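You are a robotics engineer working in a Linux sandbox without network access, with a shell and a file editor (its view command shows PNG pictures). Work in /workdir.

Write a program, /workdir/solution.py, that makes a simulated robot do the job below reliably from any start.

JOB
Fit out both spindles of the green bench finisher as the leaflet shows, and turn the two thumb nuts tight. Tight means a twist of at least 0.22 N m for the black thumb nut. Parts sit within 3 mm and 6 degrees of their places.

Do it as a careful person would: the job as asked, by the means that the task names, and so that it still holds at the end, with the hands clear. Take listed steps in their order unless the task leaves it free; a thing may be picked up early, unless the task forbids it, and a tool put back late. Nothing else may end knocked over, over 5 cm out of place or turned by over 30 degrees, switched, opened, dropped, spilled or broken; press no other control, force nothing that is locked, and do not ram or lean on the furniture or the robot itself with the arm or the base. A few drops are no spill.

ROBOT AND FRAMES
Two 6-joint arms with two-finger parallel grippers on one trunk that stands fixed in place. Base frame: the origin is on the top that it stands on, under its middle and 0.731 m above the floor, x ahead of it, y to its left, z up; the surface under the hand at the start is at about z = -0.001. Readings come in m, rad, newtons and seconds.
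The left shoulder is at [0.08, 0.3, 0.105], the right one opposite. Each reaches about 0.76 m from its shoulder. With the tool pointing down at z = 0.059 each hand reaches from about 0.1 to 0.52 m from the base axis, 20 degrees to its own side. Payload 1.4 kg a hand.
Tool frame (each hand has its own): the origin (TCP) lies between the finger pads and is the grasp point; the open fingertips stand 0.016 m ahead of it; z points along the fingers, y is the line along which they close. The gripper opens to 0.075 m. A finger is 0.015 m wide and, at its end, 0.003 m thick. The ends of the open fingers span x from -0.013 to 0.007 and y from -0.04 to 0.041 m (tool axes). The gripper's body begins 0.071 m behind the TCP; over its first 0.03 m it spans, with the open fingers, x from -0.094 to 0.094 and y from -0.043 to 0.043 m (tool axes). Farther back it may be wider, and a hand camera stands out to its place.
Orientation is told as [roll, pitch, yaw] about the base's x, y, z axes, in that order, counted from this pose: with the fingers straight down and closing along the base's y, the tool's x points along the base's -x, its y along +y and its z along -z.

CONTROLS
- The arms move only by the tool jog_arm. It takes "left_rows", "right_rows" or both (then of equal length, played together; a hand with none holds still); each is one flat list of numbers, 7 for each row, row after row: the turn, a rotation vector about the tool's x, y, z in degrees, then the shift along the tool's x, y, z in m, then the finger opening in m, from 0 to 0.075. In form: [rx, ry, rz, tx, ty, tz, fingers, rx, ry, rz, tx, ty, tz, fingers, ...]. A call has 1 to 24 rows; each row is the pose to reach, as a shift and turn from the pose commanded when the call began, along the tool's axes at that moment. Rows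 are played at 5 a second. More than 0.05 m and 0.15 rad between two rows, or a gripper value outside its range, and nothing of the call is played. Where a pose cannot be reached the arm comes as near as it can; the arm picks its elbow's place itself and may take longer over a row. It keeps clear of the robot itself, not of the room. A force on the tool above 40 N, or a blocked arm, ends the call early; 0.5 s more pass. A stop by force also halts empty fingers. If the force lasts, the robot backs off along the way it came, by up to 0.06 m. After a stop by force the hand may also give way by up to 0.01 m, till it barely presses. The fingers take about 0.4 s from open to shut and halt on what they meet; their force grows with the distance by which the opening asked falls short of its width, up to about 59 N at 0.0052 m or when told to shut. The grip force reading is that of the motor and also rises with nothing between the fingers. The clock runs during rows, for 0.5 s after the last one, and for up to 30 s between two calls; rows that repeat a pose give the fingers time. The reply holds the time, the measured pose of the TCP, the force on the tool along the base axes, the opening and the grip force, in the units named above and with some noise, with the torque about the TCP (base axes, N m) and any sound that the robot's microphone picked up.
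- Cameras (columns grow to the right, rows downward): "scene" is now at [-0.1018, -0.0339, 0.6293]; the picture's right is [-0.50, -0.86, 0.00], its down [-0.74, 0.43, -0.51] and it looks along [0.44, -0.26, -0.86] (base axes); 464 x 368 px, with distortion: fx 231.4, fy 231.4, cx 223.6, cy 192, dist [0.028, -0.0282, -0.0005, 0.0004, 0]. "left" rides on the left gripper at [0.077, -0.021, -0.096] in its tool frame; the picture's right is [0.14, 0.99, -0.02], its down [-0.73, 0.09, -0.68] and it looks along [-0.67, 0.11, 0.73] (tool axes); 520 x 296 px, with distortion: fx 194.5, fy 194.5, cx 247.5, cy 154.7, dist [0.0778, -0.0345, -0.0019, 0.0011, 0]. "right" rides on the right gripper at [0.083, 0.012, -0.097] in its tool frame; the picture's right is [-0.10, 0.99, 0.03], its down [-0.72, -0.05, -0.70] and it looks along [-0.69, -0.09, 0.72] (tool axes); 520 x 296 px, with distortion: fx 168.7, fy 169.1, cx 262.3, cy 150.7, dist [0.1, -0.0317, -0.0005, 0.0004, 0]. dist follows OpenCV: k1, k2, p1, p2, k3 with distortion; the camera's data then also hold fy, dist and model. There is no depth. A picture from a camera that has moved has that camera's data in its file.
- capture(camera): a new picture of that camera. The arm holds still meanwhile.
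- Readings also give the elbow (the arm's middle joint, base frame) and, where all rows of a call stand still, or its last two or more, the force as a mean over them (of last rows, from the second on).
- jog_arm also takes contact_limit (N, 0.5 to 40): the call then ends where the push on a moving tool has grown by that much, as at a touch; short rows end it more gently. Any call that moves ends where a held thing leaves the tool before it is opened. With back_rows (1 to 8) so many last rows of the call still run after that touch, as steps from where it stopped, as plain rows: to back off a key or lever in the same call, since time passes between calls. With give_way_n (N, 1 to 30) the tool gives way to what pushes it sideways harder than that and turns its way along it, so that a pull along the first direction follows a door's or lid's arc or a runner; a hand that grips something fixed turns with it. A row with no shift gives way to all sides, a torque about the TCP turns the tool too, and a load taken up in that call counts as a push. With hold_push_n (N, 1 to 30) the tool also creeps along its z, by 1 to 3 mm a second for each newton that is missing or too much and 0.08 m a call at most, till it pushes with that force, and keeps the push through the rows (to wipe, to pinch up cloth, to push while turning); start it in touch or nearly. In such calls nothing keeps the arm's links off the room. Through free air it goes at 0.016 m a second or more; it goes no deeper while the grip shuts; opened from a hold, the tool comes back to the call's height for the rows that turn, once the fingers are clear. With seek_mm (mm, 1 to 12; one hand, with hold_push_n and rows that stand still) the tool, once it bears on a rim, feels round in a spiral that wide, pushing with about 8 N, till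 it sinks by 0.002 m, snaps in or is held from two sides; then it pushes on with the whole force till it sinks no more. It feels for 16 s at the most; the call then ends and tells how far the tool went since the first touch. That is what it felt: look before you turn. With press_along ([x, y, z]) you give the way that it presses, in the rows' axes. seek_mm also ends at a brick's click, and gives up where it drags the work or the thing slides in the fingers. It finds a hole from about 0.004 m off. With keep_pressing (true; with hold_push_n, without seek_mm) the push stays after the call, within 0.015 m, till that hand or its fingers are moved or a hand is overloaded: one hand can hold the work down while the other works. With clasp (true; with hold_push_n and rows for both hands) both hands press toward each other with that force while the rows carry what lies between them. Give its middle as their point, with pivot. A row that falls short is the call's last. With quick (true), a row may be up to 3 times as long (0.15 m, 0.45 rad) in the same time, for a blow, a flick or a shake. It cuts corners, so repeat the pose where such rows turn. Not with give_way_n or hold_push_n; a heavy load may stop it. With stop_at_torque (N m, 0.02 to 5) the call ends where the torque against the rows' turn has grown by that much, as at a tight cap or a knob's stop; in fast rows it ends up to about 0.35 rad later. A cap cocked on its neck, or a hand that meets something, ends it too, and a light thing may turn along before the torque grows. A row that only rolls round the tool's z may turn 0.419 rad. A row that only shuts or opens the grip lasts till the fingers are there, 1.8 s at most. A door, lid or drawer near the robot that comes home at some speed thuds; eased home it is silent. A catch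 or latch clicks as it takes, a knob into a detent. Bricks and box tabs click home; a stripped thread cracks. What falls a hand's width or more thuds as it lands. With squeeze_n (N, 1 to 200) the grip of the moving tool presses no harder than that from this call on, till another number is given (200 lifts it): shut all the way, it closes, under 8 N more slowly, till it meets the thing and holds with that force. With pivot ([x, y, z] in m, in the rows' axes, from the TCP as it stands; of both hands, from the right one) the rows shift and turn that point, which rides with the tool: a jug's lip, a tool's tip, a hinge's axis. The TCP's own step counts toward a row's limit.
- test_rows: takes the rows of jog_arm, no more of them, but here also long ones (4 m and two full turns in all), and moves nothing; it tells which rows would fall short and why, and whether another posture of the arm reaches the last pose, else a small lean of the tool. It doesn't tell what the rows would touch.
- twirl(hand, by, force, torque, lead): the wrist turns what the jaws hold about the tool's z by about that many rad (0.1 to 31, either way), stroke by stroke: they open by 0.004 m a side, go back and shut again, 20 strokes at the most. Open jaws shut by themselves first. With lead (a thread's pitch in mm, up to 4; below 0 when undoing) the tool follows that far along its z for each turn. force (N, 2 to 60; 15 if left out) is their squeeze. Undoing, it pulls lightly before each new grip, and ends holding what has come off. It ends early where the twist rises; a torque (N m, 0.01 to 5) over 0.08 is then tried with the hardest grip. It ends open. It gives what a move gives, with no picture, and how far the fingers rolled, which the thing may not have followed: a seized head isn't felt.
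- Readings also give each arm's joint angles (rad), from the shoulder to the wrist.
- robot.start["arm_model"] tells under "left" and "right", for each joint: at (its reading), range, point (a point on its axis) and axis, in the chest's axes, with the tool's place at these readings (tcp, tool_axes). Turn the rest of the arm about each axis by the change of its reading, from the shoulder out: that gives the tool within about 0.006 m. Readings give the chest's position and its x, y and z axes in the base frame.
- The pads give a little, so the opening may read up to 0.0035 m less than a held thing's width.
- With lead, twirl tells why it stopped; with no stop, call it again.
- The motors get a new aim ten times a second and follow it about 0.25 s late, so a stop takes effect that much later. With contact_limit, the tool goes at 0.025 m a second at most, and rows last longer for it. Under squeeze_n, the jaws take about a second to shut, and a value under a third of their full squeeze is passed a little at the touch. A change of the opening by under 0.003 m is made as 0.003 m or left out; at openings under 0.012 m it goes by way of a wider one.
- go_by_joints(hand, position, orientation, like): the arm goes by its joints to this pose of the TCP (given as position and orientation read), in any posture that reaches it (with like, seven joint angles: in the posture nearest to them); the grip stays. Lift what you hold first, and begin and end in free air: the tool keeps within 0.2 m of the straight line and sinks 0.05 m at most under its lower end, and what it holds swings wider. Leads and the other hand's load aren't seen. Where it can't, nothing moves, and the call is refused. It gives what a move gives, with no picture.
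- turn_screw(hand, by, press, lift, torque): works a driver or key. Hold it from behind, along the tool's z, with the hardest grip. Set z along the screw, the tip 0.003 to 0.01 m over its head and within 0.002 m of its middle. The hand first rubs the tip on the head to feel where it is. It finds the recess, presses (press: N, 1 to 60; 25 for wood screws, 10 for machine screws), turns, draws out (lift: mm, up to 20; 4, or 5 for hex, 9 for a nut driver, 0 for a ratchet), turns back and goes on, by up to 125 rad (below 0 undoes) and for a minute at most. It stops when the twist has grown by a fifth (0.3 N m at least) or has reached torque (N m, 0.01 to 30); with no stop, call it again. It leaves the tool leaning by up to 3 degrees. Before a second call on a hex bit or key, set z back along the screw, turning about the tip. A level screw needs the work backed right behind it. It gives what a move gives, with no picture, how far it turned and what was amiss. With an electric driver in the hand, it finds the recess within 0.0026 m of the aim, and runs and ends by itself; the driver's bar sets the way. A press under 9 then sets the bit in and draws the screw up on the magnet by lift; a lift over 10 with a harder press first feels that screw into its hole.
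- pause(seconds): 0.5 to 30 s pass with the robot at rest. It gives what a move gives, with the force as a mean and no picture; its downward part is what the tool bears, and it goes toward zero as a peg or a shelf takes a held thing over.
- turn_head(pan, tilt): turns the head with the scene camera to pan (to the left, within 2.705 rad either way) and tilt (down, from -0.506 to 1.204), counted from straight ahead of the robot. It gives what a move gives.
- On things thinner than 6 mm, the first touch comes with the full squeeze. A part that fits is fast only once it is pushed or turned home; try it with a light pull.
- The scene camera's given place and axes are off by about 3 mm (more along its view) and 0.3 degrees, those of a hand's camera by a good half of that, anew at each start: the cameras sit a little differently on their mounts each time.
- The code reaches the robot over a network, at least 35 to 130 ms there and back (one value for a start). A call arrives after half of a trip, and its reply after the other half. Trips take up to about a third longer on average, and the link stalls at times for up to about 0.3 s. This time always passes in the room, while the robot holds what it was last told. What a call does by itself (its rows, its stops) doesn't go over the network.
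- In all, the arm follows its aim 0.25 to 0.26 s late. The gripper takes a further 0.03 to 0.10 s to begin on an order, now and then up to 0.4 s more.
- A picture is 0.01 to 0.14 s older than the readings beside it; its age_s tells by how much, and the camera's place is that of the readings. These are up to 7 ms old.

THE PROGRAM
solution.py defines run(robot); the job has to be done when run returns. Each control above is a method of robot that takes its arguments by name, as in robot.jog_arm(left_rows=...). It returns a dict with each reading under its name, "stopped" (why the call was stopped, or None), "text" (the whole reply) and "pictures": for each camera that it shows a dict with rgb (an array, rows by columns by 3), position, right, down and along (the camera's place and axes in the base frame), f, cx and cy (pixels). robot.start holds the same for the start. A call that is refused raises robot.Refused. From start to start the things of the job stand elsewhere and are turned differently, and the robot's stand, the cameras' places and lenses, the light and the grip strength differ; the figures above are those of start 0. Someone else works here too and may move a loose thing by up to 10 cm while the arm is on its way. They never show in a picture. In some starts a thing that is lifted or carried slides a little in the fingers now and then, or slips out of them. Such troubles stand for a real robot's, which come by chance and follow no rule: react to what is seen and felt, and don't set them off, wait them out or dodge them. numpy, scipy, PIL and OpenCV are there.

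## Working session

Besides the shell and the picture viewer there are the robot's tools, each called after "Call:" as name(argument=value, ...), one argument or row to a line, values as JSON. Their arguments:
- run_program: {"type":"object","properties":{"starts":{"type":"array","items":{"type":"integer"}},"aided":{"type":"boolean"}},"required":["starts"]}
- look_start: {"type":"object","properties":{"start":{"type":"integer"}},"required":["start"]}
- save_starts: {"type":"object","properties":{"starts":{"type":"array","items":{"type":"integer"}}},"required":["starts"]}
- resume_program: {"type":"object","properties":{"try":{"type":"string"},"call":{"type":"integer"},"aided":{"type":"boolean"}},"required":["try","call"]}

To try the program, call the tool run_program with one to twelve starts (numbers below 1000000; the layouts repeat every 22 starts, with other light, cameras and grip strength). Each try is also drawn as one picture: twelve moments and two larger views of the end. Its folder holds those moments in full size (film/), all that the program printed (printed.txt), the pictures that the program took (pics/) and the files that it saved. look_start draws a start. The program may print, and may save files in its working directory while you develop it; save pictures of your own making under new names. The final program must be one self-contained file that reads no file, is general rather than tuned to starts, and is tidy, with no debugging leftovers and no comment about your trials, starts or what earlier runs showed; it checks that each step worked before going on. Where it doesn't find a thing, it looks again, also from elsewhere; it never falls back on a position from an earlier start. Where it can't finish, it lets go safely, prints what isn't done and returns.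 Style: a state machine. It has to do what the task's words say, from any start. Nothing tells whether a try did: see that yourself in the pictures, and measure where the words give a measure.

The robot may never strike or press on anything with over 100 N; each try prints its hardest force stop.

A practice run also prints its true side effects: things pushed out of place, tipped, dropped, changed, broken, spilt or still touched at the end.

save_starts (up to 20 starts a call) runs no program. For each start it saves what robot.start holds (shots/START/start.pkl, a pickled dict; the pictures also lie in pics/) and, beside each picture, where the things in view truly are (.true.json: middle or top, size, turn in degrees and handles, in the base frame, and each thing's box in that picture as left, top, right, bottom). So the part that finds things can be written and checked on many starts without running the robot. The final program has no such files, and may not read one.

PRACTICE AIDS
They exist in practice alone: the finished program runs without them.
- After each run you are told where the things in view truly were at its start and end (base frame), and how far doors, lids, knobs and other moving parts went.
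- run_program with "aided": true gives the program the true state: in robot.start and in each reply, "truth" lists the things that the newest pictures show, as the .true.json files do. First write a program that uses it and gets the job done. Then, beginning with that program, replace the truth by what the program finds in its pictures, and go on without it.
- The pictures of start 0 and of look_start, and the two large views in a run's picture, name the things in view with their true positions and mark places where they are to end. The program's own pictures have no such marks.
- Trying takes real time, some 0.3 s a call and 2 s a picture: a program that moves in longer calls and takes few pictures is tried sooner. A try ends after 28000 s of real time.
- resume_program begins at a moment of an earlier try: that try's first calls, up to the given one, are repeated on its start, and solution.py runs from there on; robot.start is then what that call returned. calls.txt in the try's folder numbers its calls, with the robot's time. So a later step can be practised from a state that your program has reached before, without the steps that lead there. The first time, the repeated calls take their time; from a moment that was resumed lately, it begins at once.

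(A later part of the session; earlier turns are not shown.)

```bash
cd /workdir; sed -n 272,420p src/e_job.py
```

```text
        options = arm.chain.posture([[*place, height, way * heading, lean, 0] for place in places for way in (-1, 1)
                                     for height, heading, lean in ((0.26, 2.2, -0.65), (0.16, 2.2, -0.4), (0.14, 1.4, -0.1))])
        options = options[arm.chain.slack(options) > 0.04]
        options = options[planner.clearance(arm, options, planner.obstacles(arm), WIDE) > 0.02]
        view, eyes, sights = self.look(arm.hand, WIDE), [], []
        for q in options:
            view.position, view.axes = arm.rig.camera(np.array([q, 0 * q]), arm.rig.errors)
            rays = unit(view.position - points)
            lines = points + rays * np.arange(0, 0.2, 0.015)[:, None, None]
            hidden = np.min([box.distance(lines) for box in (bench.body(), bench.leaflet, bench.rack)], axis=(0, 1)) < 0.008
            sights.append(view.shows(points[:, None] + 0.025 * spokes(4)).all(axis=1) * ~hidden * rays[:, 2] ** 3)
            eyes.append(view.position)
        return options, np.array(eyes), np.array(sights)

    def look_from(self, q):
        """Takes in a picture from this posture, and returns it with all that is known covered."""
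        bench = self.bench
        self.planner.travel(self.arm, q)
        self.arm.grip(WIDE)
        view = self.look(self.arm.hand)
        bench.absorb(view)
        bench.mask(view)
        for part in bench.loose(belief=1.5):
            view.cover(bench.locate(part, spokes(16) * (part.kind.radius + 0.002) + UP * [[[0]], [[part.kind.height]]]))
        return view

    def find_fallen(self, view, kind, leads, area=True):
        """Looks for a part on its rim, away from all that is known and from where two of these leads came to nothing."""
        bench, floor = self.bench, PLAN + UP * self.bench.table
        taken = self.planner.obstacles(self.arm) + [Post(self.arm.chain.base, 0.07), Post(UP, 0.075)]
        free = np.min([obstacle.distance(floor) for obstacle in taken], axis=0) > 0.005
        free &= np.minimum(bench.rack.distance(floor), bench.leaflet.distance(floor + UP * 0.05)) > 0.025
        free &= sum(area_round(place, 0.015) for other, place in leads if other == kind) < 2
        return find_on_rim(view, area & free & (PLAN[..., 0] > 0.03) & (PLAN[..., 1] < 0.3), kind, bench.table, bench.scale)

    def search(self):
        """Looks from where the most is seen of the places at which a missing part may lie, or stand on its rim."""
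        self.searches += 1
        if self.searches > 20:
            return self.give_up(f"no {self.steps_left[0][0].name} is to be found")
        self.change_arm(self.strategist.fitter)
        bench, (options, _, sights) = self.bench, self.outlooks(SEARCHED)
        best = np.argmax(sights @ self.suspicion)
        self.suspicion *= 1 - 0.95 * sights[best] ** 0.5
        view = self.look_from(options[best])
        bench.absorb(self.look("scene"))
        for kind in self.missing:
            score, place, _ = self.find_fallen(view, kind, self.leads)
            DEBUG("  rim?", kind.name, score, place * 1e3, np.degrees(_), keep('rim', view, kind, place, _, score, bench.table, bench.scale))
            if score > max(0.4 - 0.015 * self.searches, 0.27):
                self.leads.append((kind, place))
                return self.examine
        return self.choose

    def examine(self):
        """Looks from close above at what seemed to be a missing part on its rim."""
        kind, place = self.leads[-1]
        options, eyes, sights = self.outlooks(place[None])
        view = self.look_from(options[np.argmax((sights[:, 0] ** 2 + 0.01) / norm(eyes - place, axis=1))])
        score, place, yaw = self.find_fallen(view, kind, self.leads[:-1], area_round(place, 0.025))
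        DEBUG("  rim", kind.name, score, place * 1e3, np.degrees(yaw), keep('rimspot', view, kind, place, yaw, score, self.bench.table, self.bench.scale))
        if score > 0.3:
            self.bench.fallen.append(Fallen(kind, place, yaw, score))
        return self.choose

    def to_topple(self):
        """The missing parts that stand on their rims; a doubtful one counts only after a longer search."""
        bench = self.bench
        bench.fallen = sorted((p for p in bench.fallen if p.present and p.flat in self.missing), key=lambda p: -p.score)
        return [part for part in bench.fallen if part.score > 0.55 - 0.025 * self.searches]

    def choose(self):
        if self.slack_nut is not None:
            return self.run_nut_down
        if not self.steps_left:
            return self.finish
        kind, side = self.steps_left[0]
        parts = self.bench.loose(kind)[:sum(other == kind for other, _ in self.steps_left)]
        first = self.to_topple() + [part for part in self.to_shift if part in self.bench.loose()]
        if not first and (not parts or self.searches < 3 and self.missing):
            return self.search
        self.grasp = self.strategist.plan_shift(first[0]) if first else self.strategist.plan_fetch(parts, side)
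        DEBUG("plan", self.grasp.part.kind.name, self.grasp.part.pose[:2] * 1e3, self.grasp.arm.hand, self.grasp.lean, self.grasp.room * 1e3)
        if self.grasp.room < -0.01:
            self.grasp.part.present = False
            self.lose(self.bench.top(self.grasp.part))
            raise Trouble(f"the {self.grasp.part.kind.name} is out of reach")
        self.change_arm(self.grasp.arm)
        return self.pick if self.arm.surveyed else self.survey

    def change_arm(self, arm):
        if arm is not self.arm:
            self.planner.travel(self.arm, self.arm.rest)
            self.arm, arm.aim_known = arm, False

    # -------- picking up and setting down

    def spot(self, part):
        """Takes a picture and tells where the part's top lies as seen from here."""
        bench, view = self.bench, self.look(self.arm.hand)
        misses = part.misses
        if unit(view.position - bench.top(part))[2] > 0.65:
            bench.absorb(view)
        bench.mask(view)
        top = bench.top(part)
        seen, score = find_close(view, top, part.kind, bench.scale, 0.01, [0.0])
        DEBUG("  spot", score, (seen - top) * 1e3)
        if score > 0.65:
            part.misses = 0
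        elif part.misses > misses or (
                score < 0.38 and find_on_rim(view, area_round(top, 0.025), part.kind, bench.table, bench.scale)[0] > 0.45):
            part.present = False
            self.lose(top)
            raise Trouble(f"the {part.kind.name} does not lie where it seemed to")
        ray = unit(seen - view.position)
        return seen + ray * ((top - seen) @ ray) if score > 0.35 else top

    def holds(self):
        kind = self.arm.load.kind
        return -0.004 < 2 * kind.grip * self.bench.scale - self.arm.width < kind.give

    def check_grip(self):
        if not self.holds():
            raise Trouble(f"the {self.arm.load.kind.name} is not in the fingers")

    def let_go(self):
        self.arm.grip(max(2 * self.arm.load.kind.grip * self.bench.scale, self.arm.width) + 0.013)
        self.arm.load = None

    def back_out(self):
        """Takes the hand out of a tight place by the way that was planned for it."""
        arm, way_out, self.way_out = self.arm, self.way_out, []
        rest = [q for q in way_out if arm.rig.pose(q)[0][2] > arm.pose()[0][2]]
        if rest:
            arm.follow(rest)

    def pick(self):
        grasp, arm, part, kind = self.grasp, self.arm, self.grasp.part, self.grasp.part.kind

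        def at(distances):
            return self.strategist.grasp_path(grasp, top, distances)

        self.picks += 1
        if self.picks > 60:
            return self.give_up("the parts keep getting away")
        top, on_rim = self.bench.top(part), isinstance(part, Fallen)
        self.strategist.tried.append(grasp)
        self.planner.travel(arm, at(APPROACH[-1]), min(WIDE, grasp.opening + 2 * max(grasp.room, 0)))
        top = top if on_rim else self.spot(part)
```

```bash
cd /workdir; cat src/d_arm.py
```

```text
# ---------------------------------------------------------------- moving an arm

WIDE = 0.075
AMPLE = 0.03
SHOULDER, ELBOW = 1, 2
LEVERS = np.array([0.45, 0.45, 0.4, 0.33, 0.33, 0.3])


class Load(namedtuple("Load", "kind top axis")):
    """A part in the fingers, with the middle of its top face and its upward axis in tool axes."""

    @property
    def lean(self):
        return np.arctan2(-self.axis[0], -self.axis[2])


class Trouble(Exception):
    """A step did not work as planned."""


class Arm:
    """Drives one soft arm by its joint angles, making up for the joints' friction."""

    FRICTION = np.array([0.006, 0.021, 0.018, 0.024, 0.018, 0.017])

    def __init__(self, robot, hand):
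        self.robot, self.hand = robot, hand
        self.rig = Rig(robot.start, hand)
        self.chain = self.rig.chain
        self.q = self.aim = self.chain.inverse(*read_pose(robot.start, hand))
        self.opening, self.width = WIDE, robot.start[hand + "_width"]
        self.sense = np.zeros(6)
        self.rest = self.chain.posture([0.3 if hand == "left" else -0.1, 0.19, 0.26, 0, 0.5, 0])
        self.load = None
        self.twist = 0.0
        self.aim_known = self.surveyed = False

    def pose(self):
        return self.rig.pose(self.q, self.sense)

    def place_of(self, point, q=None):
        position, turn = self.rig.pose(self.q if q is None else q, self.sense)
        return position + turn @ point

    def reach(self, point, place, turn):
        """The angles that bring a point in tool axes to a place, with these tool axes."""
        return self.rig.angles(place - apply(turn, point), turn)

    def azimuth(self, place):
        return np.arctan2(place[1] - self.chain.base[1], place[0] - self.chain.base[0])

    def rows(self, aims):
        """Joint angles in the form that the robot takes."""
        (origin, axes), (position, turn) = self.chain.forward(self.aim), self.chain.forward(aims)
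        numbers = [np.degrees(rotvec(axes.T @ turn)), (position - origin) @ axes, np.full(len(aims), self.opening)]
        return {self.hand + "_rows": np.column_stack(numbers).ravel().tolist()}

    def in_short_steps(self, aims):
        """The same way, with no step longer than a row may be."""
        position, turn = self.chain.forward(aims)
        cuts = np.maximum(norm(np.diff(position, axis=0), axis=1) / 0.046,
                          norm(rotvec(turn[1:] @ turn[:-1].transpose(0, 2, 1)), axis=1) / 0.14).astype(int)
        pieces = [np.linspace(a, b, count + 2)[1:] for a, b, count in zip(aims, aims[1:], cuts)]
        return self.in_short_steps(np.vstack([aims[0], *pieces])) if cuts.any() else aims

    def stand_off(self, aims):
        """The robot bars some poses of a folded arm: moves these outward by the least that it accepts."""
        if aims[:, ELBOW].max() < 1.85:
            return aims
        position, turn = self.chain.forward(aims)
        for _ in range(10):
            barred = re.search(r"short: row ([\d, ]+) \(.*robot's body", self.robot.test_rows(**self.rows(aims))["text"])
            if not barred:
                break
            rows = [int(number) - 1 for number in barred[1].split(",")]
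            position[rows] += 0.002 * rot(2, aims[rows, 0])[..., 0]
            aims, self.aim_known = self.chain.inverse(position, turn), False
        return aims

    def play(self, aims, opening=None, **options):
        """Commands these joint angles one after the other; returns why the robot stopped, if it did."""
        if np.isnan(aims).any():
            raise Trouble(f"the {self.hand} arm is too short")
        self.opening = self.opening if opening is None else float(np.clip(opening, 0, WIDE))
        aims = np.vstack([self.aim, np.clip(aims, self.chain.low + 0.004, self.chain.high - 0.004)])
        aims = self.in_short_steps(aims)[1:]
        for first in range(0, len(aims), 24):
            rows = self.stand_off(aims[first:first + 24])
            reply = self.robot.jog_arm(**self.rows(rows), **options)
            q = self.chain.inverse(*read_pose(reply, self.hand))
            far = np.ptp(np.vstack([self.aim, rows]), axis=0) > 4 * self.FRICTION
            self.sense = np.clip(np.where(far, rows[-1] - q, self.sense * 0.003 + q - self.q) / 0.003, -1, 1)
            self.q, self.width = q, reply[self.hand + "_width"]
            self.twist = reply[self.hand + "_wrist_torque"][2]
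            self.aim = rows[-1]
            if reply["stopped"] or "out of reach" in reply["text"]:
                self.aim, self.aim_known = q, False
                return reply["stopped"] or "short of its aim"
        return None

    def renew_aim(self):
        """After a stop the commanded pose is only roughly known: commands the present one anew, if there is room."""
        if not self.aim_known:
            position, turn = self.chain.forward(self.q)
            with contextlib.suppress(self.robot.Refused):
                reply = self.robot.go_by_joints(hand=self.hand, position=position.tolist(),
                                                orientation=Rotation.from_matrix(turn @ DOWN).as_euler("xyz").tolist())
                self.aim, self.aim_known = self.q, not reply["stopped"]
                self.q = self.chain.inverse(*read_pose(reply, self.hand))

    def leading(self, path):
        """The commands that drag the joints along a path against their friction."""
        aims, aim, expected = [], self.aim, self.q
        for q in path:
            moving = np.abs(q - expected) > 0.002
            aim = np.where(moving, q + np.sign(q - expected) * self.FRICTION, aim)
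            expected = np.where(moving, q, expected)
            aims.append(aim)
        return aims

    def command(self, aims, opening=None):
        stopped = self.play(aims, opening)
        if stopped:
            raise Trouble(f"the {self.hand} arm was {stopped}")

    def follow(self, path, opening=None):
        self.command(self.leading([*path, path[-1]]), opening)

    def lift(self, height):
        """Raises the hand straight up from wherever it is, leaning it outward as far as its wrist needs."""
        position, turn = self.chain.forward(self.q)
        path = [self.q]
        while position[2] < height:
            position = position + UP * 0.01
            q = self.chain.inverse(position, turn)
            while q[3] > self.chain.high[3] - 0.04:
                tip = rot(2, q[0]) @ rot(1, -0.01) @ rot(2, -q[0])
                pivot = np.array([*position[:2], max(0.19, position[2])])
                position, turn = pivot + tip @ (position - pivot), tip @ turn
                q = self.chain.inverse(position, turn)
            path.append(q)
        self.follow(path)

    def nudge(self, change, least):
        """Moves the joints a little; a joint that sticks is pulled harder at each try."""
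        way = np.sign(change) * (np.abs(change) > least)
        pull = np.clip((self.aim - self.q) * way, 0.8 * self.FRICTION, 3 * self.FRICTION)
        if way.any():
            self.command([np.where(way, self.q + way * pull + change, self.aim)] * 2)

    def settle(self, goal, within=0.002, tries=5):
        """Corrects the joints in free air until the tool is where the angles `goal` put it."""
        for _ in range(tries):
            if norm(self.chain.forward(goal)[0] - self.chain.forward(self.q)[0]) < within and np.abs(goal - self.q).max() < 0.02:
                break
            self.nudge(0.8 * (goal - self.q), [0.002, 0.004, 0.004, 0.006, 0.006, 0.01])

    def rates(self, point):
        """How fast a point in tool axes moves with each joint."""
        return (self.place_of(point, self.q + 1e-4 * np.eye(6)) - self.place_of(point)) / 1e-4

    def landing(self, point, level):
        """The angles at which a point in tool axes meets a nearby level when the shoulder alone moves."""
        return self.q + np.eye(6)[SHOULDER] * (level - self.place_of(point)[2]) / self.rates(point)[SHOULDER, 2]

    def dip(self, point, level):
        """Brings a point in tool axes to a nearby level by the shoulder alone, while friction holds the other joints."""
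        rows = int(abs(level - self.place_of(point)[2]) / 0.003) + 2
        self.follow(np.linspace(self.q, self.landing(point, level), rows)[1:])

    def take_aim(self, point, target, within=0.0005):
        """Swings the wrist until a point in tool axes will land on `target`."""
        for _ in range(6):
            if norm(self.place_of(point, self.landing(point, target[2])) - target) < within:
                break
            change = np.zeros(6)
            change[3:5] = np.linalg.solve(self.rates(point)[[3, 4, SHOULDER]].T, target - self.place_of(point))[:2]
            self.nudge(np.clip(0.7 * change, -0.04, 0.04), 2.5 * within)

    def grip(self, opening, **options):
        return self.play([self.aim] * 3, opening, **options)


class Planner:
    """Keeps an arm, and what it holds, clear of everything on the bench."""

    def __init__(self, bench, arms):
        self.bench, self.arms = bench, arms
        self.random = np.random.default_rng(0)

    def obstacles(self, arm, but_parts=(), but_side=None):
        """All that one arm has to keep clear of while the other one rests."""
        bench = self.bench
        found = [bench.body(), bench.leaflet, bench.rack, bench.clutter, *bench.bounds(),
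                 Post(UP * 0.12, 0.058), Post(UP * 0.75, 0.035)]
        for other in self.arms.values():
            found.append(Box(other.chain.base * [1, 1, 0], np.eye(3), np.array([0.039, 0.106, 0.018])))
            if other is not arm:
                found += [Post(point + UP * 0.06, 0.08) for point in other.chain.skeleton(other.rest)[0]]
        for side in {0, 1} - {but_side}:
            found += bench.stack(side) + [Post(bench.spindle(side), 0.008)]
        for part in bench.loose():
            if part not in but_parts:
                found += bench.shape(part.kind, bench.top(part))
        return found + [Post(bench.top(part), part.kind.radius) for part in bench.fallen if part.present and part not in but_parts]

    def hand_spheres(self, arm, opening, load):
        """Spheres (x, y, z, radius) in tool axes that cover the gripper, its camera and its load."""
        camera = arm.rig.eye + arm.rig.eye_axes @ [0.007, 0.012, -0.016]
        points = gripper_clouds(opening)
        if load:
            rim = unit(np.cross(load.axis, spokes(16))) * self.bench.scale
            points += [load.top + rim * load.kind.radius - load.axis * load.kind.height * self.bench.scale * share
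                       for share in (0.4, 1.0)]
        return np.vstack([np.pad(np.vstack(points), ((0, 0), (0, 1))), [[*camera, 0.022]],
                          np.linspace([-0.01, 0, -0.12, 0.009], [camera[0], camera[1], -0.12, 0.009], 7),
                          np.linspace([-0.08, -0.02, -0.1, 0.016], [-0.08, 0.02, -0.1, 0.016], 3),
                          np.linspace([-0.044, 0, -0.11, 0.034], [-0.044, 0, -0.18, 0.034], 4)])

    @staticmethod
    def link_spheres(arm, q):
        """Middles of spheres of radius 0.04 along the upper arm, the cranked forearm and the wrist's motor."""
        shoulder, elbow, wrist, neck, _ = np.moveaxis(arm.chain.skeleton(q)[0], -2, 0)
        crank = elbow + rot(2, q[:, 0]) @ rot(1, q[:, 1:3].sum(axis=1)) @ [-0.055, 0, 0.014]
        motor = neck + rot(2, q[:, 0]) @ rot(1, q[:, 1:4].sum(axis=1)) @ [-0.07, 0, 0]
        corners = [shoulder, elbow, crank, wrist, neck, motor]
        return np.concatenate([np.linspace(a, b, count + 1, axis=1)[:, 1:]
                               for a, b, count in zip(corners, corners[1:], (5, 2, 6, 3, 3))], axis=1)[:, 2:]

    def clearance(self, arm, q, obstacles, opening=None, load=None):
        """For each row of joint angles, the least gap to the obstacles, counted up to AMPLE."""
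        spheres = self.hand_spheres(arm, arm.width if opening is None else opening, load)
        q = np.nan_to_num(q)
        position, turn = arm.rig.pose(q)
        hand = position[:, None] + spheres[:, :3] @ turn.transpose(0, 2, 1)
        links = self.link_spheres(arm, q)
        points = np.concatenate([hand, links], axis=1)
        radii = np.pad(spheres[:, 3], (0, links.shape[1]), constant_values=0.04)
        may_touch = np.pad(np.clip(spheres[:, 2] + 0.02, 0, 0.02), (0, links.shape[1]))
        gaps = np.minimum(points[..., 2] - self.bench.table + may_touch - radii, AMPLE)
        low = points[..., 2] - radii < self.bench.table + 0.045 + AMPLE
        low_points, low_radii = points[low], np.broadcast_to(radii, low.shape)[low]
        for obstacle in obstacles:
            near = obstacle.distance(points[:, ::-3]).min(axis=1) < AMPLE + 0.08
            if isinstance(obstacle, Post) and obstacle.top[2] < self.bench.table + 0.045 and near.any():
                gaps[low] = np.minimum(gaps[low], obstacle.distance(low_points) - low_radii)
            else:
                gaps[near] = np.minimum(gaps[near], obstacle.distance(points[near]) - radii)
        return np.minimum(gaps.min(axis=1), self.own_clearance(arm, q, spheres))

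    @staticmethod
    def own_clearance(arm, q, spheres):
        """The gap between the hand and the space round its own foot and upper arm that the robot keeps it from."""
        joints, turn = arm.chain.skeleton(q)
        hand = joints[:, 4:] + spheres[:, :3] @ turn.transpose(0, 2, 1)
        foot = Box(arm.chain.base * [1, 1, 0], np.eye(3), np.array([0.015, 0.083, 0.047])).distance(hand) - 0.021
        upper, reach = unit(joints[:, 1:2] - joints[:, :1]), hand - joints[:, :1]
        beside = norm(reach - upper * np.maximum(np.sum(reach * upper, axis=2, keepdims=True), 0), axis=2) - 0.042
        return np.min(np.minimum(foot, beside) - spheres[:, 3], axis=1)

    def level_ways(self, arm, goal):
        """Ways within the joints' ranges on which a load stays level, the shortest and lowest first."""
        first, last, count = arm.chain.polar(arm.q), arm.chain.polar(goal), 1500
        shares = np.sort(np.clip(self.random.uniform(-0.5, 1.5, (count, 3, 3)), 0, 1), axis=1)[..., [0, 0, 1, 2, 0, 0]]
        detours = self.random.normal([0, -0.01, 0.04, 0, 0, 0], [0.25, 0.06, 0.04, 0.2, 0, 0], (count, 3, 6))
        vias = shares * (last - first) + detours * np.linspace(0, 1, count)[:, None, None]
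        corners = first + np.concatenate([0 * vias[:, :1], vias, 0 * vias[:, :1] + last - first], axis=1)
        polar = np.linspace(corners[:, :-1], corners[:, 1:], 8, axis=2).reshape(count, -1, 6)
        ways = arm.chain.posture(polar)
        slack = arm.chain.slack(ways)
        good = slack.min(axis=1) >= min(0.02, slack[0, 0], slack[0, -1]) - 0.005
        cost = np.sum(norm(np.diff(ways[good], axis=1) * LEVERS, axis=2) * (0.15 + polar[good, 1:, 2]), axis=1)
        return ways[good][np.argsort(cost)[:400]]

    def any_ways(self, arm, goal):
        """Ways by the joints, with ever wider detours."""
        shares = np.sort(np.clip(self.random.uniform(-0.4, 1.4, (200, 2, 1)), 0.03, 0.97), axis=1)
        detours = self.random.normal([0, -0.5, -0.1, 0.1, 0, 0], [0.15, 0.3, 0.3, 0.3, 0.2, 0.3], (200, 2, 6))
        vias = arm.q + shares * (goal - arm.q) + detours * np.minimum(np.arange(200) / 30, 1)[:, None, None]
        vias = np.clip(vias, arm.chain.low + 0.03, arm.chain.high - 0.03)
        vias[..., SHOULDER] = np.maximum(vias[..., SHOULDER], -0.75)
        return [np.vstack([arm.q, pair, goal]) for pair in vias]

    def route(self, arm, goal, opening):
        """Joint angles, row by row, that lead freely to `goal`, slower where there is little room."""
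        obstacles = self.obstacles(arm)
        ends = self.clearance(arm, np.array([arm.q, goal]), obstacles, opening, arm.load) - 0.003
        for ways, margin in itertools.product([self.level_ways, self.any_ways][not arm.load:], (0.022, 0.012)):
            for corners in ways(arm, goal):
                lengths = np.cumsum(norm(np.diff(corners, axis=0, prepend=corners[:1]) * LEVERS, axis=1) + 1e-6)
                along = np.linspace(0, lengths[-1], int(lengths[-1] / 0.015) + 3)
                path = resample(corners, lengths, along)
                wanted = np.minimum(margin, np.minimum(ends[0] + 0.08 * along, ends[1] + 0.08 * along[::-1]))
                if (self.clearance(arm, path[::5], obstacles, opening, arm.load) >= wanted[::5]).all():
                    room = self.clearance(arm, path, obstacles, opening, arm.load)
                    if (room >= wanted).all():
                        pace = np.clip(2 * ndimage.minimum_filter1d(room, 5), 0.012, 0.032 if arm.load else 0.045)
                        rows = np.cumsum(np.diff(along, prepend=0) / pace)
                        return resample(path, rows, np.linspace(0, rows[-1], int(rows[-1]) + 2)[1:])
        raise Trouble("no free way for the arm")

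    def travel(self, arm, goal, opening=None):
        arm.renew_aim()
        arm.follow(self.route(arm, goal, opening), opening)
```

```bash
cd /workdir; grep -n -v '   try\|stroke' runs/036_start3011/out.txt | cut -c1-220 | sed -n 1,140p; cat dev/x_drop.py
```

```text
1:@ 38 plan flange [ 263.7 -122.2] right 0.35 21.13
2:  spot 0.8 [-0.   0.5  0. ]
3:  grip 38.9 39.96 [-0.9 -1.  -0.6]
4:@ 63 plan flange [285. -35.] right -0.53 13.12
5:  spot 0.75 [0.1 0.  0. ]
6:  grip 38.2 39.98 [-0.1  0.2  1. ]
7:  load 0.61 [-0.6  0.   8.8] [-0.4 -2.1 11.3]
13:  load 0.62 [-0.4 -2.1 11.3] [-0.7 -2.6 11.1]
15:   on 0.6 0.0 [ 0.4 -2.  -0. ]
16:@ 117 plan flange [ 487.3 -260.9] right 0.25 14.93
17:  spot 0.59 [0.5 1.7 0. ]
18:  grip 38.8 40.07 [-0.9 -2.  -0.8]
19:@ 132 plan flange [285. -50.] right -0.47 18.11
20:  spot 0.74 [ 0. -0. -0.]
21:  grip 38.9 40.07 [-0.6 -1.6  0.9]
22:  load 0.61 [-1.4 -0.   8.1] [-0.6 -2.5  8.6]
24:   on 0.6 0.0 [1.  0.4 0. ]
25:@ 160 plan black brush [ 367.6 -428.9] right -0.59 8.08
26:  spot 0.95 [-0.2 -0.2 -0. ]
27:  grip 36.2 37.91 [1.9 0.4 1.9]
28:  load 0.73 [-1.9 -0.   6.9] [-1.8 -2.9  9.4]
31:   on 0.64 0.0 [-0.3  0.9  0. ]
32:@ 203 plan red drum [ 299.  -215.3] right -0.59 9.66
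33:  spot 0.87 [-0.3 -0.3 -0. ]
34:  grip 51.3 54.75 [-0.8 -0.5 -1.2]
35:  load 0.77 [ 7.4 -0.  -2.8] [ 6.3 -3.  -3.6]
37:   stuck 48.82 31.7 ([390, -170, 191], 5, 113.0)
38:   on 0.53 0.0 [0.8 0.  0. ]
39:@ 244 plan mop [185.6 -99.5] right -0.5 21.01
40:  spot 0.94 [-0.  -0.1  0. ]
41:  grip 50.5 56.87 [ 5.1  1.9 -1.8]
42:  load 0.76 [ 2.3 -0.   0.5] [-2.3 -4.4  7.1]
44:   on 0.77 0.0 [1. 1. 0.]
45:@ 284 plan spacer [383.2  -3.6] right -0.53 15.22
46:  spot 0.81 [ 0.2 -0.9  0. ]
47:  grip 24.0 26.3 [-0.4 -0.5 -1.3]
48:DROP spacer z34
49:TROUBLE 296 Trouble in pick: the right arm was dropping
50:@ 298 @ 305 plan spacer [384.2  -4.1] right -0.53 15.21
51:  spot 0.81 [ 0.2  0.2 -0. ]
52:  grip 23.6 26.32 [ 0.2 -0.3 -1.5]
53:DROP spacer z80
54:TROUBLE 318 Trouble in pick: the right arm was dropping
55:@ 320   rim? spacer 0.11 [364.6 -25.4   7. ] 96.83
56:@ 325 @ 332 plan spacer [364.7 -25. ] right -0.53 15.22
57:  spot 0.83 [0.2 0.2 0. ]
58:  grip 23.8 26.33 [ 0.9  0.4 -1.2]
59:  load 0.7 [1.3 0.  3.8] [ 0.7 -3.1  5.8]
61:   on 0.46 0.0 [ 0.6 -1.1 -0. ]
62:@ 362 plan spacer [145.8 -13.5] right -0.47 20.21
63:  spot 0.87 [-0.4 -0.4 -0. ]
64:  grip 23.6 26.32 [ 0.3  1.7 -1. ]
65:DROP spacer z71
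66:TROUBLE 384 Trouble in pick: the right arm was dropping
67:@ 388 @ 394 plan spacer [131.4 -16.8] right -0.47 20.21
68:  spot 0.87 [-0.4 -0.3  0. ]
69:  grip 23.6 26.32 [-2.  -0.9 -1. ]
70:  load 0.6 [1.5 0.  4. ] [ 2.2 -3.   4.3]
72:   on 0.63 0.0 [-3.  -0.5  0. ]
73:@ 433 plan yellow drum [ 255.2 -409.2] right 0.0 29.48
74:  spot 0.95 [ 0.7  0.1 -0. ]
75:  grip 41.5 44.17 [-0.2  0.7 -0.2]
76:@ 461 plan yellow drum [ 240. -200.] right -0.56 18.89
77:  spot 0.94 [ 0.1  0.1 -0. ]
78:  grip 41.5 44.17 [ 0.2  0.2 -0.3]
79:  load 0.83 [ 5.1  0.  -0.7] [ 5.  -2.8 -0.8]
81:   on 0.66 0.14 [ 0.5 -0.7  0. ]
82:@ 498 plan brown brush [ 278. -322.] right -0.62 20.33
83:  spot 0.92 [ 0.4 -0.8 -0. ]
84:  grip 36.0 37.88 [ 2.6 -0.5  1.1]
85:  load 0.81 [-1.5 -0.   6.2] [-2.7 -3.3 10.3]
91:  load 0.85 [-2.7 -3.3 10.3] [-2.5 -2.9 10.5]
97:  load 0.86 [-2.5 -2.9 10.5] [-2.3 -3.4 10.6]
102:DROP brown brush z245
103:TROUBLE 639 Trouble in thread: the right arm was dropping
104:@ 651 plan brown brush [ 255. -410.] right -0.62 14.61
105:  spot 0.24 [9.4 2.7 0. ]
106:  grip 0.0 37.87 [0.8 0.4 0.8]
107:TROUBLE 666 Trouble in pick: the brown brush is not in the fingers
108:@ 672 @ 679 plan brown brush [ 280.4 -401.4] right -0.62 16.7
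109:  spot 0.94 [-0.1 -0.2  0. ]
110:  grip 36.7 37.85 [1.8 1.8 0.4]
111:  load 0.81 [-1.6  0.   5.3] [-5.1 -3.2 10.2]
117:  load 0.89 [-5.1 -3.2 10.2] [-5.  -2.8 10.3]
123:  load 0.89 [-5.  -2.8 10.3] [-5.1 -3.6 10.2]
129:  load 0.91 [-5.1 -3.6 10.2] [-5.2 -3.6 10.1]
135:  load 0.89 [-5.2 -3.6 10.1] [-5.1 -3.2 10.3]
141:  load 0.88 [-5.1 -3.2 10.3] [-5.1 -3.2 10.2]
147:  load 0.9 [-5.1 -3.2 10.2] [-4.9 -3.6 10.3]
153:  load 0.89 [-4.9 -3.6 10.3] [-4.7 -3.3 10.5]
159:  load 0.88 [-4.7 -3.3 10.5] [-4.5 -3.7 10.6]
165:TROUBLE 1051 Trouble in thread: the brown brush does not go onto its spindle
166:@ 1060 plan brown brush [ 240. -170.] right -0.62 28.9
167:  spot 0.95 [-0.1 -0.1 -0. ]
168:  grip 36.0 37.86 [ 0.8 -0.6  1. ]
169:  load 0.82 [-0.7  0.   6.7] [-3.9 -3.2  9.3]
175:  load 0.87 [-3.9 -3.2  9.3] [-4.9 -3.2 11. ]
181:  load 0.9 [-4.9 -3.2 11. ] [-4.8 -3.6 11.1]
187:  load 0.9 [-4.8 -3.6 11.1] [-4.9 -3.6 11.1]
193:  load 0.9 [-4.9 -3.6 11.1] [-5.  -3.6 11. ]
199:  load 0.89 [-5.  -3.6 11. ] [-4.8 -3.3 11.1]
205:  load 0.9 [-4.8 -3.3 11.1] [-5.  -3.3 11. ]
211:  load 0.88 [-5.  -3.3 11. ] [-5.1 -3.3 10.9]
217:  load 0.88 [-5.1 -3.3 10.9] [-4.9 -2.9 11. ]
223:TROUBLE 1441 Trouble in thread: the brown brush does not go onto its spindle
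224:@ 1450 plan brown brush [ 240. -170.] right -0.62 28.9
225:  spot 0.91 [-0.1 -0.1 -0. ]
226:  grip 36.0 37.85 [-0.7 -1.9  0.9]
227:  load 0.78 [-0.9 -0.   6.3] [-4.6 -3.5 11.1]
233:  load 0.88 [-4.6 -3.5 11.1] [-4.1 -3.5 11.5]
239:  load 0.87 [-4.1 -3.5 11.5] [-5.2 -3.4 13.2]
245:  load 0.87 [-5.2 -3.4 13.2] [-5.6 -3.9 12.8]
251:  load 0.88 [-5.6 -3.9 12.8] [-5.8 -3.9 12.7]
257:  load 0.89 [-5.8 -3.9 12.7] [-5.6 -3.5 12.9]
263:  load 0.89 [-5.6 -3.5 12.9] [-5.1 -3.5 13.3]
269:  load 0.83 [-5.1 -3.5 13.3] [-5.3 -3.5 13.1]
275:  load 0.88 [-5.3 -3.5 13.1] [-5.4 -3.5 13. ]
281:TROUBLE 1789 Trouble in thread: the brown brush does not go onto its spindle
282:@ 1798 plan brown brush [ 240. -170.] right -0.62 28.9
283:  spot 0.4 [-3.2  9.2  0. ]
284:TROUBLE 1800 Trouble in pick: the brown brush does not lie where it seemed to
285:@ 1800 plan brown brush [ 235.1 -158.2] right -0.62 19.76
286:  spot 0.94 [-0.1  0.4  0. ]
287:  grip 36.7 37.86 [0.3 1.5 1.4]
288:  load 0.81 [-1.4  0.   6.7] [-1.8 -3.2 11.4]
294:  load 0.85 [-1.8 -3.2 11.4] [-2.5 -3.5 13.4]
300:  load 0.84 [-2.5 -3.5 13.4] [-2.5 -3.5 13.3]
306:  load 0.86 [-2.5 -3.5 13.3] [-2.  -3.6 13.8]
312:  load 0.87 [-2.  -3.6 13.8] [-1.4 -3.6 14.2]
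318:  load 0.88 [-1.4 -3.6 14.2] [-1.5 -3.6 14.1]
324:  load 0.88 [-1.5 -3.6 14.1] [-2.1 -3.9 16.1]
330:  load 0.88 [-2.1 -3.9 16.1] [-1.9 -4.3 16.3]
336:  load 0.84 [-1.9 -4.3 16.3] [-1.8 -3.9 16.4]
342:TROUBLE 2173 Trouble in thread: the brown brush does not go onto its spindle
343:@ 2182 plan brown brush [ 240. -170.] right -0.62 28.91
344:  spot 0.96 [-5.5  7.1  0. ]
345:  grip 36.0 37.87 [-1.4 -1.8  0.5]
346:  load 0.78 [-0.4 -0.   6.3] [-2.2 -3.2  9.9]
352:  load 0.87 [-2.2 -3.2  9.9] [-3.3 -3.1 11.6]
358:  load 0.86 [-3.3 -3.1 11.6] [-3.4 -3.1 11.5]
_play=Arm.play;RNG=np.random.default_rng(int(time.time()));DROPS=[0]
def play(self,aims,opening=None,**o):
    names=[x.name for x in traceback.extract_stack()]
    if self.load and self.opening==0 and opening is None and DROPS[0]<4:
        p=.13 if 'back_out' in names and 'pick' in names else .05 if 'carry' in names else .012 if 'thread' in names else 0
        if self.load.kind.name in('thumb nut','spacer'): p*=2
        if RNG.random()<p:
            DROPS[0]+=1;k=RNG.integers(1,len(aims)) if len(aims)>1 else 1;_play(self,aims[:k])
            _play(self,aims[k-1:k+1],self.width+.008);SUM.append(f'DROP {self.load.kind.name} z{self.pose()[0][2]*1e3:.0f}');print(SUM[-1]);_play(self,[self.aim]*3,0.)
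            return 'dropping'
    return _play(self,aims,opening,**o)
Arm.play=play
def run(robot): drive(robot)
```

```bash
cd /workdir; sed -n 68,104p runs/036_start3011/out.txt | cut -c1-240; cat dev/harness.py; ls runs/036_start3011 | head -30; ls runs/036_start3011/film
```

```text
  spot 0.87 [-0.4 -0.3  0. ]
  grip 23.6 26.32 [-2.  -0.9 -1. ]
  load 0.6 [1.5 0.  4. ] [ 2.2 -3.   4.3]
   try [0.5 0.6 0. ] [0.1 0.7 0. ] [ 3.5 -0.6 -6.1] 22.56 ([394, -321, 205], 2, -68.0)
   on 0.63 0.0 [-3.  -0.5  0. ]
@ 433 plan yellow drum [ 255.2 -409.2] right 0.0 29.48
  spot 0.95 [ 0.7  0.1 -0. ]
  grip 41.5 44.17 [-0.2  0.7 -0.2]
@ 461 plan yellow drum [ 240. -200.] right -0.56 18.89
  spot 0.94 [ 0.1  0.1 -0. ]
  grip 41.5 44.17 [ 0.2  0.2 -0.3]
  load 0.83 [ 5.1  0.  -0.7] [ 5.  -2.8 -0.8]
   try [ 0.5 -0.9  0. ] [ 0.4 -1.3  0. ] [ 2.5  0.4 -6.6] 18.38 ([391, -167, 212], 2, -29.0)
   on 0.66 0.14 [ 0.5 -0.7  0. ]
@ 498 plan brown brush [ 278. -322.] right -0.62 20.33
  spot 0.92 [ 0.4 -0.8 -0. ]
  grip 36.0 37.88 [ 2.6 -0.5  1.1]
  load 0.81 [-1.5 -0.   6.2] [-2.7 -3.3 10.3]
   try [-0.7  0.4  0. ] [-0.2  0.4  0. ] [ 2.1 -1.  -7. ] 21.56 ([394, -322, 219], 4, -58.0)
   try [-1.5  0.4 -7. ] [3.2 4.5 0. ] [ 2.9  6.2 -8.2] 36.51 ([393, -316, 220], 9, -58.0)
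   try [-1.5  0.4 -7.6] [1.  3.7 0. ] [ 1.7  4.8 -7.8] 36.09 ([392, -317, 220], 7, -58.0)
   try [-1.5  0.4 -7.8] [0.5 2.9 0. ] [ 1.8  5.3 -7.7] 34.0 ([392, -317, 220], 7, -58.0)
   try [-1.5  0.4 -7.7] [0.5 3.  0. ] [ 1.5  5.  -7.8] 36.46 ([392, -317, 220], 7, -58.0)
  load 0.85 [-2.7 -3.3 10.3] [-2.5 -2.9 10.5]
   try [-1.5  0.4 -7.8] [0.4 3.  0. ] [ 1.4  4.6 -7.5] 36.85 ([391, -317, 220], 6, -58.0)
   try [-1.5  0.4 -7.8] [0.2 2.3 0. ] [ 1.3  4.  -7.7] 33.67 ([391, -317, 220], 6, -58.0)
   try [-1.5  0.4 -7.7] [0.2 2.1 0. ] [ 1.5  4.4 -7.6] 31.47 ([392, -317, 220], 6, -58.0)
   try [-1.5  0.4 -7.7] [0.2 2.5 0. ] [ 1.4  4.4 -7.7] 34.18 ([392, -317, 220], 6, -58.0)
   try [-1.5  0.4 -7.7] [-0.1  2.   0. ] [ 1.   3.8 -7.5] 35.74 ([391, -317, 220], 5, -58.0)
  load 0.86 [-2.5 -2.9 10.5] [-2.3 -3.4 10.6]
   try [-1.5  0.2 -7.6] [-0.1  2.5  0. ] [ 1.2  4.4 -7.3] 36.07 ([391, -317, 220], 6, -58.0)
   try [-1.5  0.2 -7.6] [-0.4  2.9  0. ] [ 0.6  3.9 -7.3] 35.01 ([391, -318, 220], 5, -58.0)
   try [-1.5  0.2 -7.5] [-0.3  1.9  0. ] [ 0.8  5.  -7.6] 30.51 ([392, -317, 220], 6, -58.0)
   try [-1.5  0.2 -7.5] [-0.1  2.9  0. ] [ 0.9  4.4 -7.5] 36.71 ([391, -317, 220], 5, -58.0)
DROP brown brush z245
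TROUBLE 639 Trouble in thread: the right arm was dropping
@ 651 plan brown brush [ 255. -410.] right -0.62 14.61

import pickle, time, os, sys, copyreg, traceback
np.set_printoptions(precision=1, suppress=True, linewidth=200)
cv2.setNumThreads(1)
def kind_named(n): return [k for k in KINDS if k.name==n][0]
class _P(pickle.Pickler):
    def persistent_id(s,o):
        if isinstance(o,Rec): return ('robot',)
        if isinstance(o,Kind): return ('kind',o.name)
        if isinstance(o,type) and globals().get(o.__name__) is o and o.__name__!='Rotation': return ('cls',o.__name__)
class _U(pickle.Unpickler):
    robot=None
    def persistent_load(s,p): return s.robot if p[0]=='robot' else kind_named(p[1]) if p[0]=='kind' else globals()[p[1]]
def restore(path,robot=None):
    u=_U(open(path,'rb'));u.robot=robot;return u.load()
class Rec:
    def __init__(s, robot):
        s.r=robot; s.start=robot.start; s.Refused=robot.Refused; s.log=[('start',{},robot.start,'')]; s.tag=''; s.n=0; s.seen=[]
    def __getattr__(s,n):
        f=getattr(s.r,n)
        def g(**k):
            r=f(**k); s.n+=1; r['_fn']=[x.name for x in traceback.extract_stack()[-6:-1]]
            s.log.append((n,k,r,s.tag)); return r
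        return g
    def save(s):
        pickle.dump([(n,k,r if n in('capture','start') else {a:b for a,b in r.items() if a!='pictures'},t) for n,k,r,t in s.log],open('log.pkl','wb'))
    def mark(s,job,name):
        _P(open(f'job{s.n}.pkl','wb')).dump(job); print('== checkpoint',name,s.n)
def overlay(job,v,centre,rings,text,half=45,zoom=4):
    c=np.clip(v.project(centre).round().astype(int),half,np.array(v.rgb.shape[1::-1])-half)-half
    im=cv2.resize(v.rgb[c[1]:c[1]+2*half,c[0]:c[0]+2*half],None,fx=zoom,fy=zoom,interpolation=cv2.INTER_CUBIC)
    for (p,r),col in zip(rings,[(255,0,0),(0,255,0),(0,128,255),(255,255,0)]*3):
        for u in v.project(p+spokes(12)*r): cv2.circle(im,tuple(((u-c+.5)*zoom).astype(int).tolist()),1,col,-1)
    cv2.putText(im,str(text),(2,11),0,.4,(255,255,0),1);job.robot.seen.append(im)
def save_seen(robot,cols=4):
    ims=robot.seen
    if not ims: return
    h=max(i.shape[0] for i in ims);w=max(i.shape[1] for i in ims);o=np.zeros((-(-len(ims)//cols)*h,cols*w,3),np.uint8)
    for k,i in enumerate(ims): o[k//cols*h:k//cols*h+i.shape[0],k%cols*w:k%cols*w+i.shape[1]]=i
    cv2.imwrite('seen.png',o[...,::-1])
def drive(robot,path=None,first='prepare',extra=None,stop=None,quiet=True):
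    robot=Rec(robot);out=sys.stdout;sys.stdout=open('out.txt','w') if quiet else out
    try:
        if path: job=restore('/workdir/runs/%s/job%d.pkl'%path,robot);robot.n=path[1]
        else: job=Job(robot)
        import types;fresh=Job(types.SimpleNamespace(start=pickle.load(open('/workdir/shots/0/start.pkl','rb'))))
        for a,b in((job,fresh),(job.bench,fresh.bench),(job.arm,fresh.arm),(job.arms['left'],fresh.arms['left'])):
            for k,v in vars(b).items(): vars(a).setdefault(k,v)
        state=getattr(job,first) if first else None
        while state:
            robot.tag=state.__name__
            try: state=state()
            except (Trouble,ValueError,robot.Refused) as t:
                if isinstance(t,ValueError): traceback.print_exc(file=sys.stdout)
                print('TROUBLE',robot.n,end=' ');state=job.react(state,t);SUM.append(f'!{robot.n} {robot.tag}: {str(t)[4:70]}')
                if job.troubles>16: raise
            if state is None or state.__name__=='choose':
                if state is None or robot.tag in('survey','recover'): _P(open(f'job{robot.n}.pkl','wb')).dump(job)
                print('@',robot.n,end=' ')
            if stop and stop(job): break
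        if extra: extra(job,robot)
    except Exception: traceback.print_exc(file=sys.stdout);SUM.append(traceback.format_exc()[-300:]);_P(open(f'job{robot.n}.pkl','wb')).dump(job);print('@',robot.n)
    finally: sys.stdout.flush();sys.stdout=out;print('left',len(job.steps_left),job.slack_nut,*SUM,sep='; ');robot.save();save_seen(robot,6);_P(open('kept.pkl','wb')).dump(KEPT)
KEPT=[]
def keep(*a):
    import copy;KEPT.append([copy.copy(x) for x in a])
def TRUE(job,kind=None,side=None):
    r=job.robot.log[-1][2];p=job.arm.pose()[0]
    T=[t for t in r.get('truth',[]) if norm(np.array(t['centre'])-p)<.06 and kind.name.split()[-1] in t['name']]
    if not T: return ''
    t=min(T,key=lambda t:norm(np.array(t['centre'])-p));return (np.array(t['centre'])*1e3).round().astype(int).tolist(),t['tilt'],t['yaw']
SUM=[]
def DEBUG(*a): print(*[round(float(x),2) if isinstance(x,(float,np.floating)) else x for x in a if x is not None])
calls.txt
film
film.png
job1800.pkl
job2557.pkl
job298.pkl
job320.pkl
job38.pkl
job388.pkl
job4424.pkl
job672.pkl
kept.pkl
log.pkl
out.txt
pics
printed.txt
seen.png
solution.py
00_0s.png
01_118s.png
02_292s.png
03_532s.png
04_864s.png
05_1295s.png
06_1957s.png
07_2534s.png
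08_3115s.png
09_3636s.png
10_4468s.png
11_5246s.png
```

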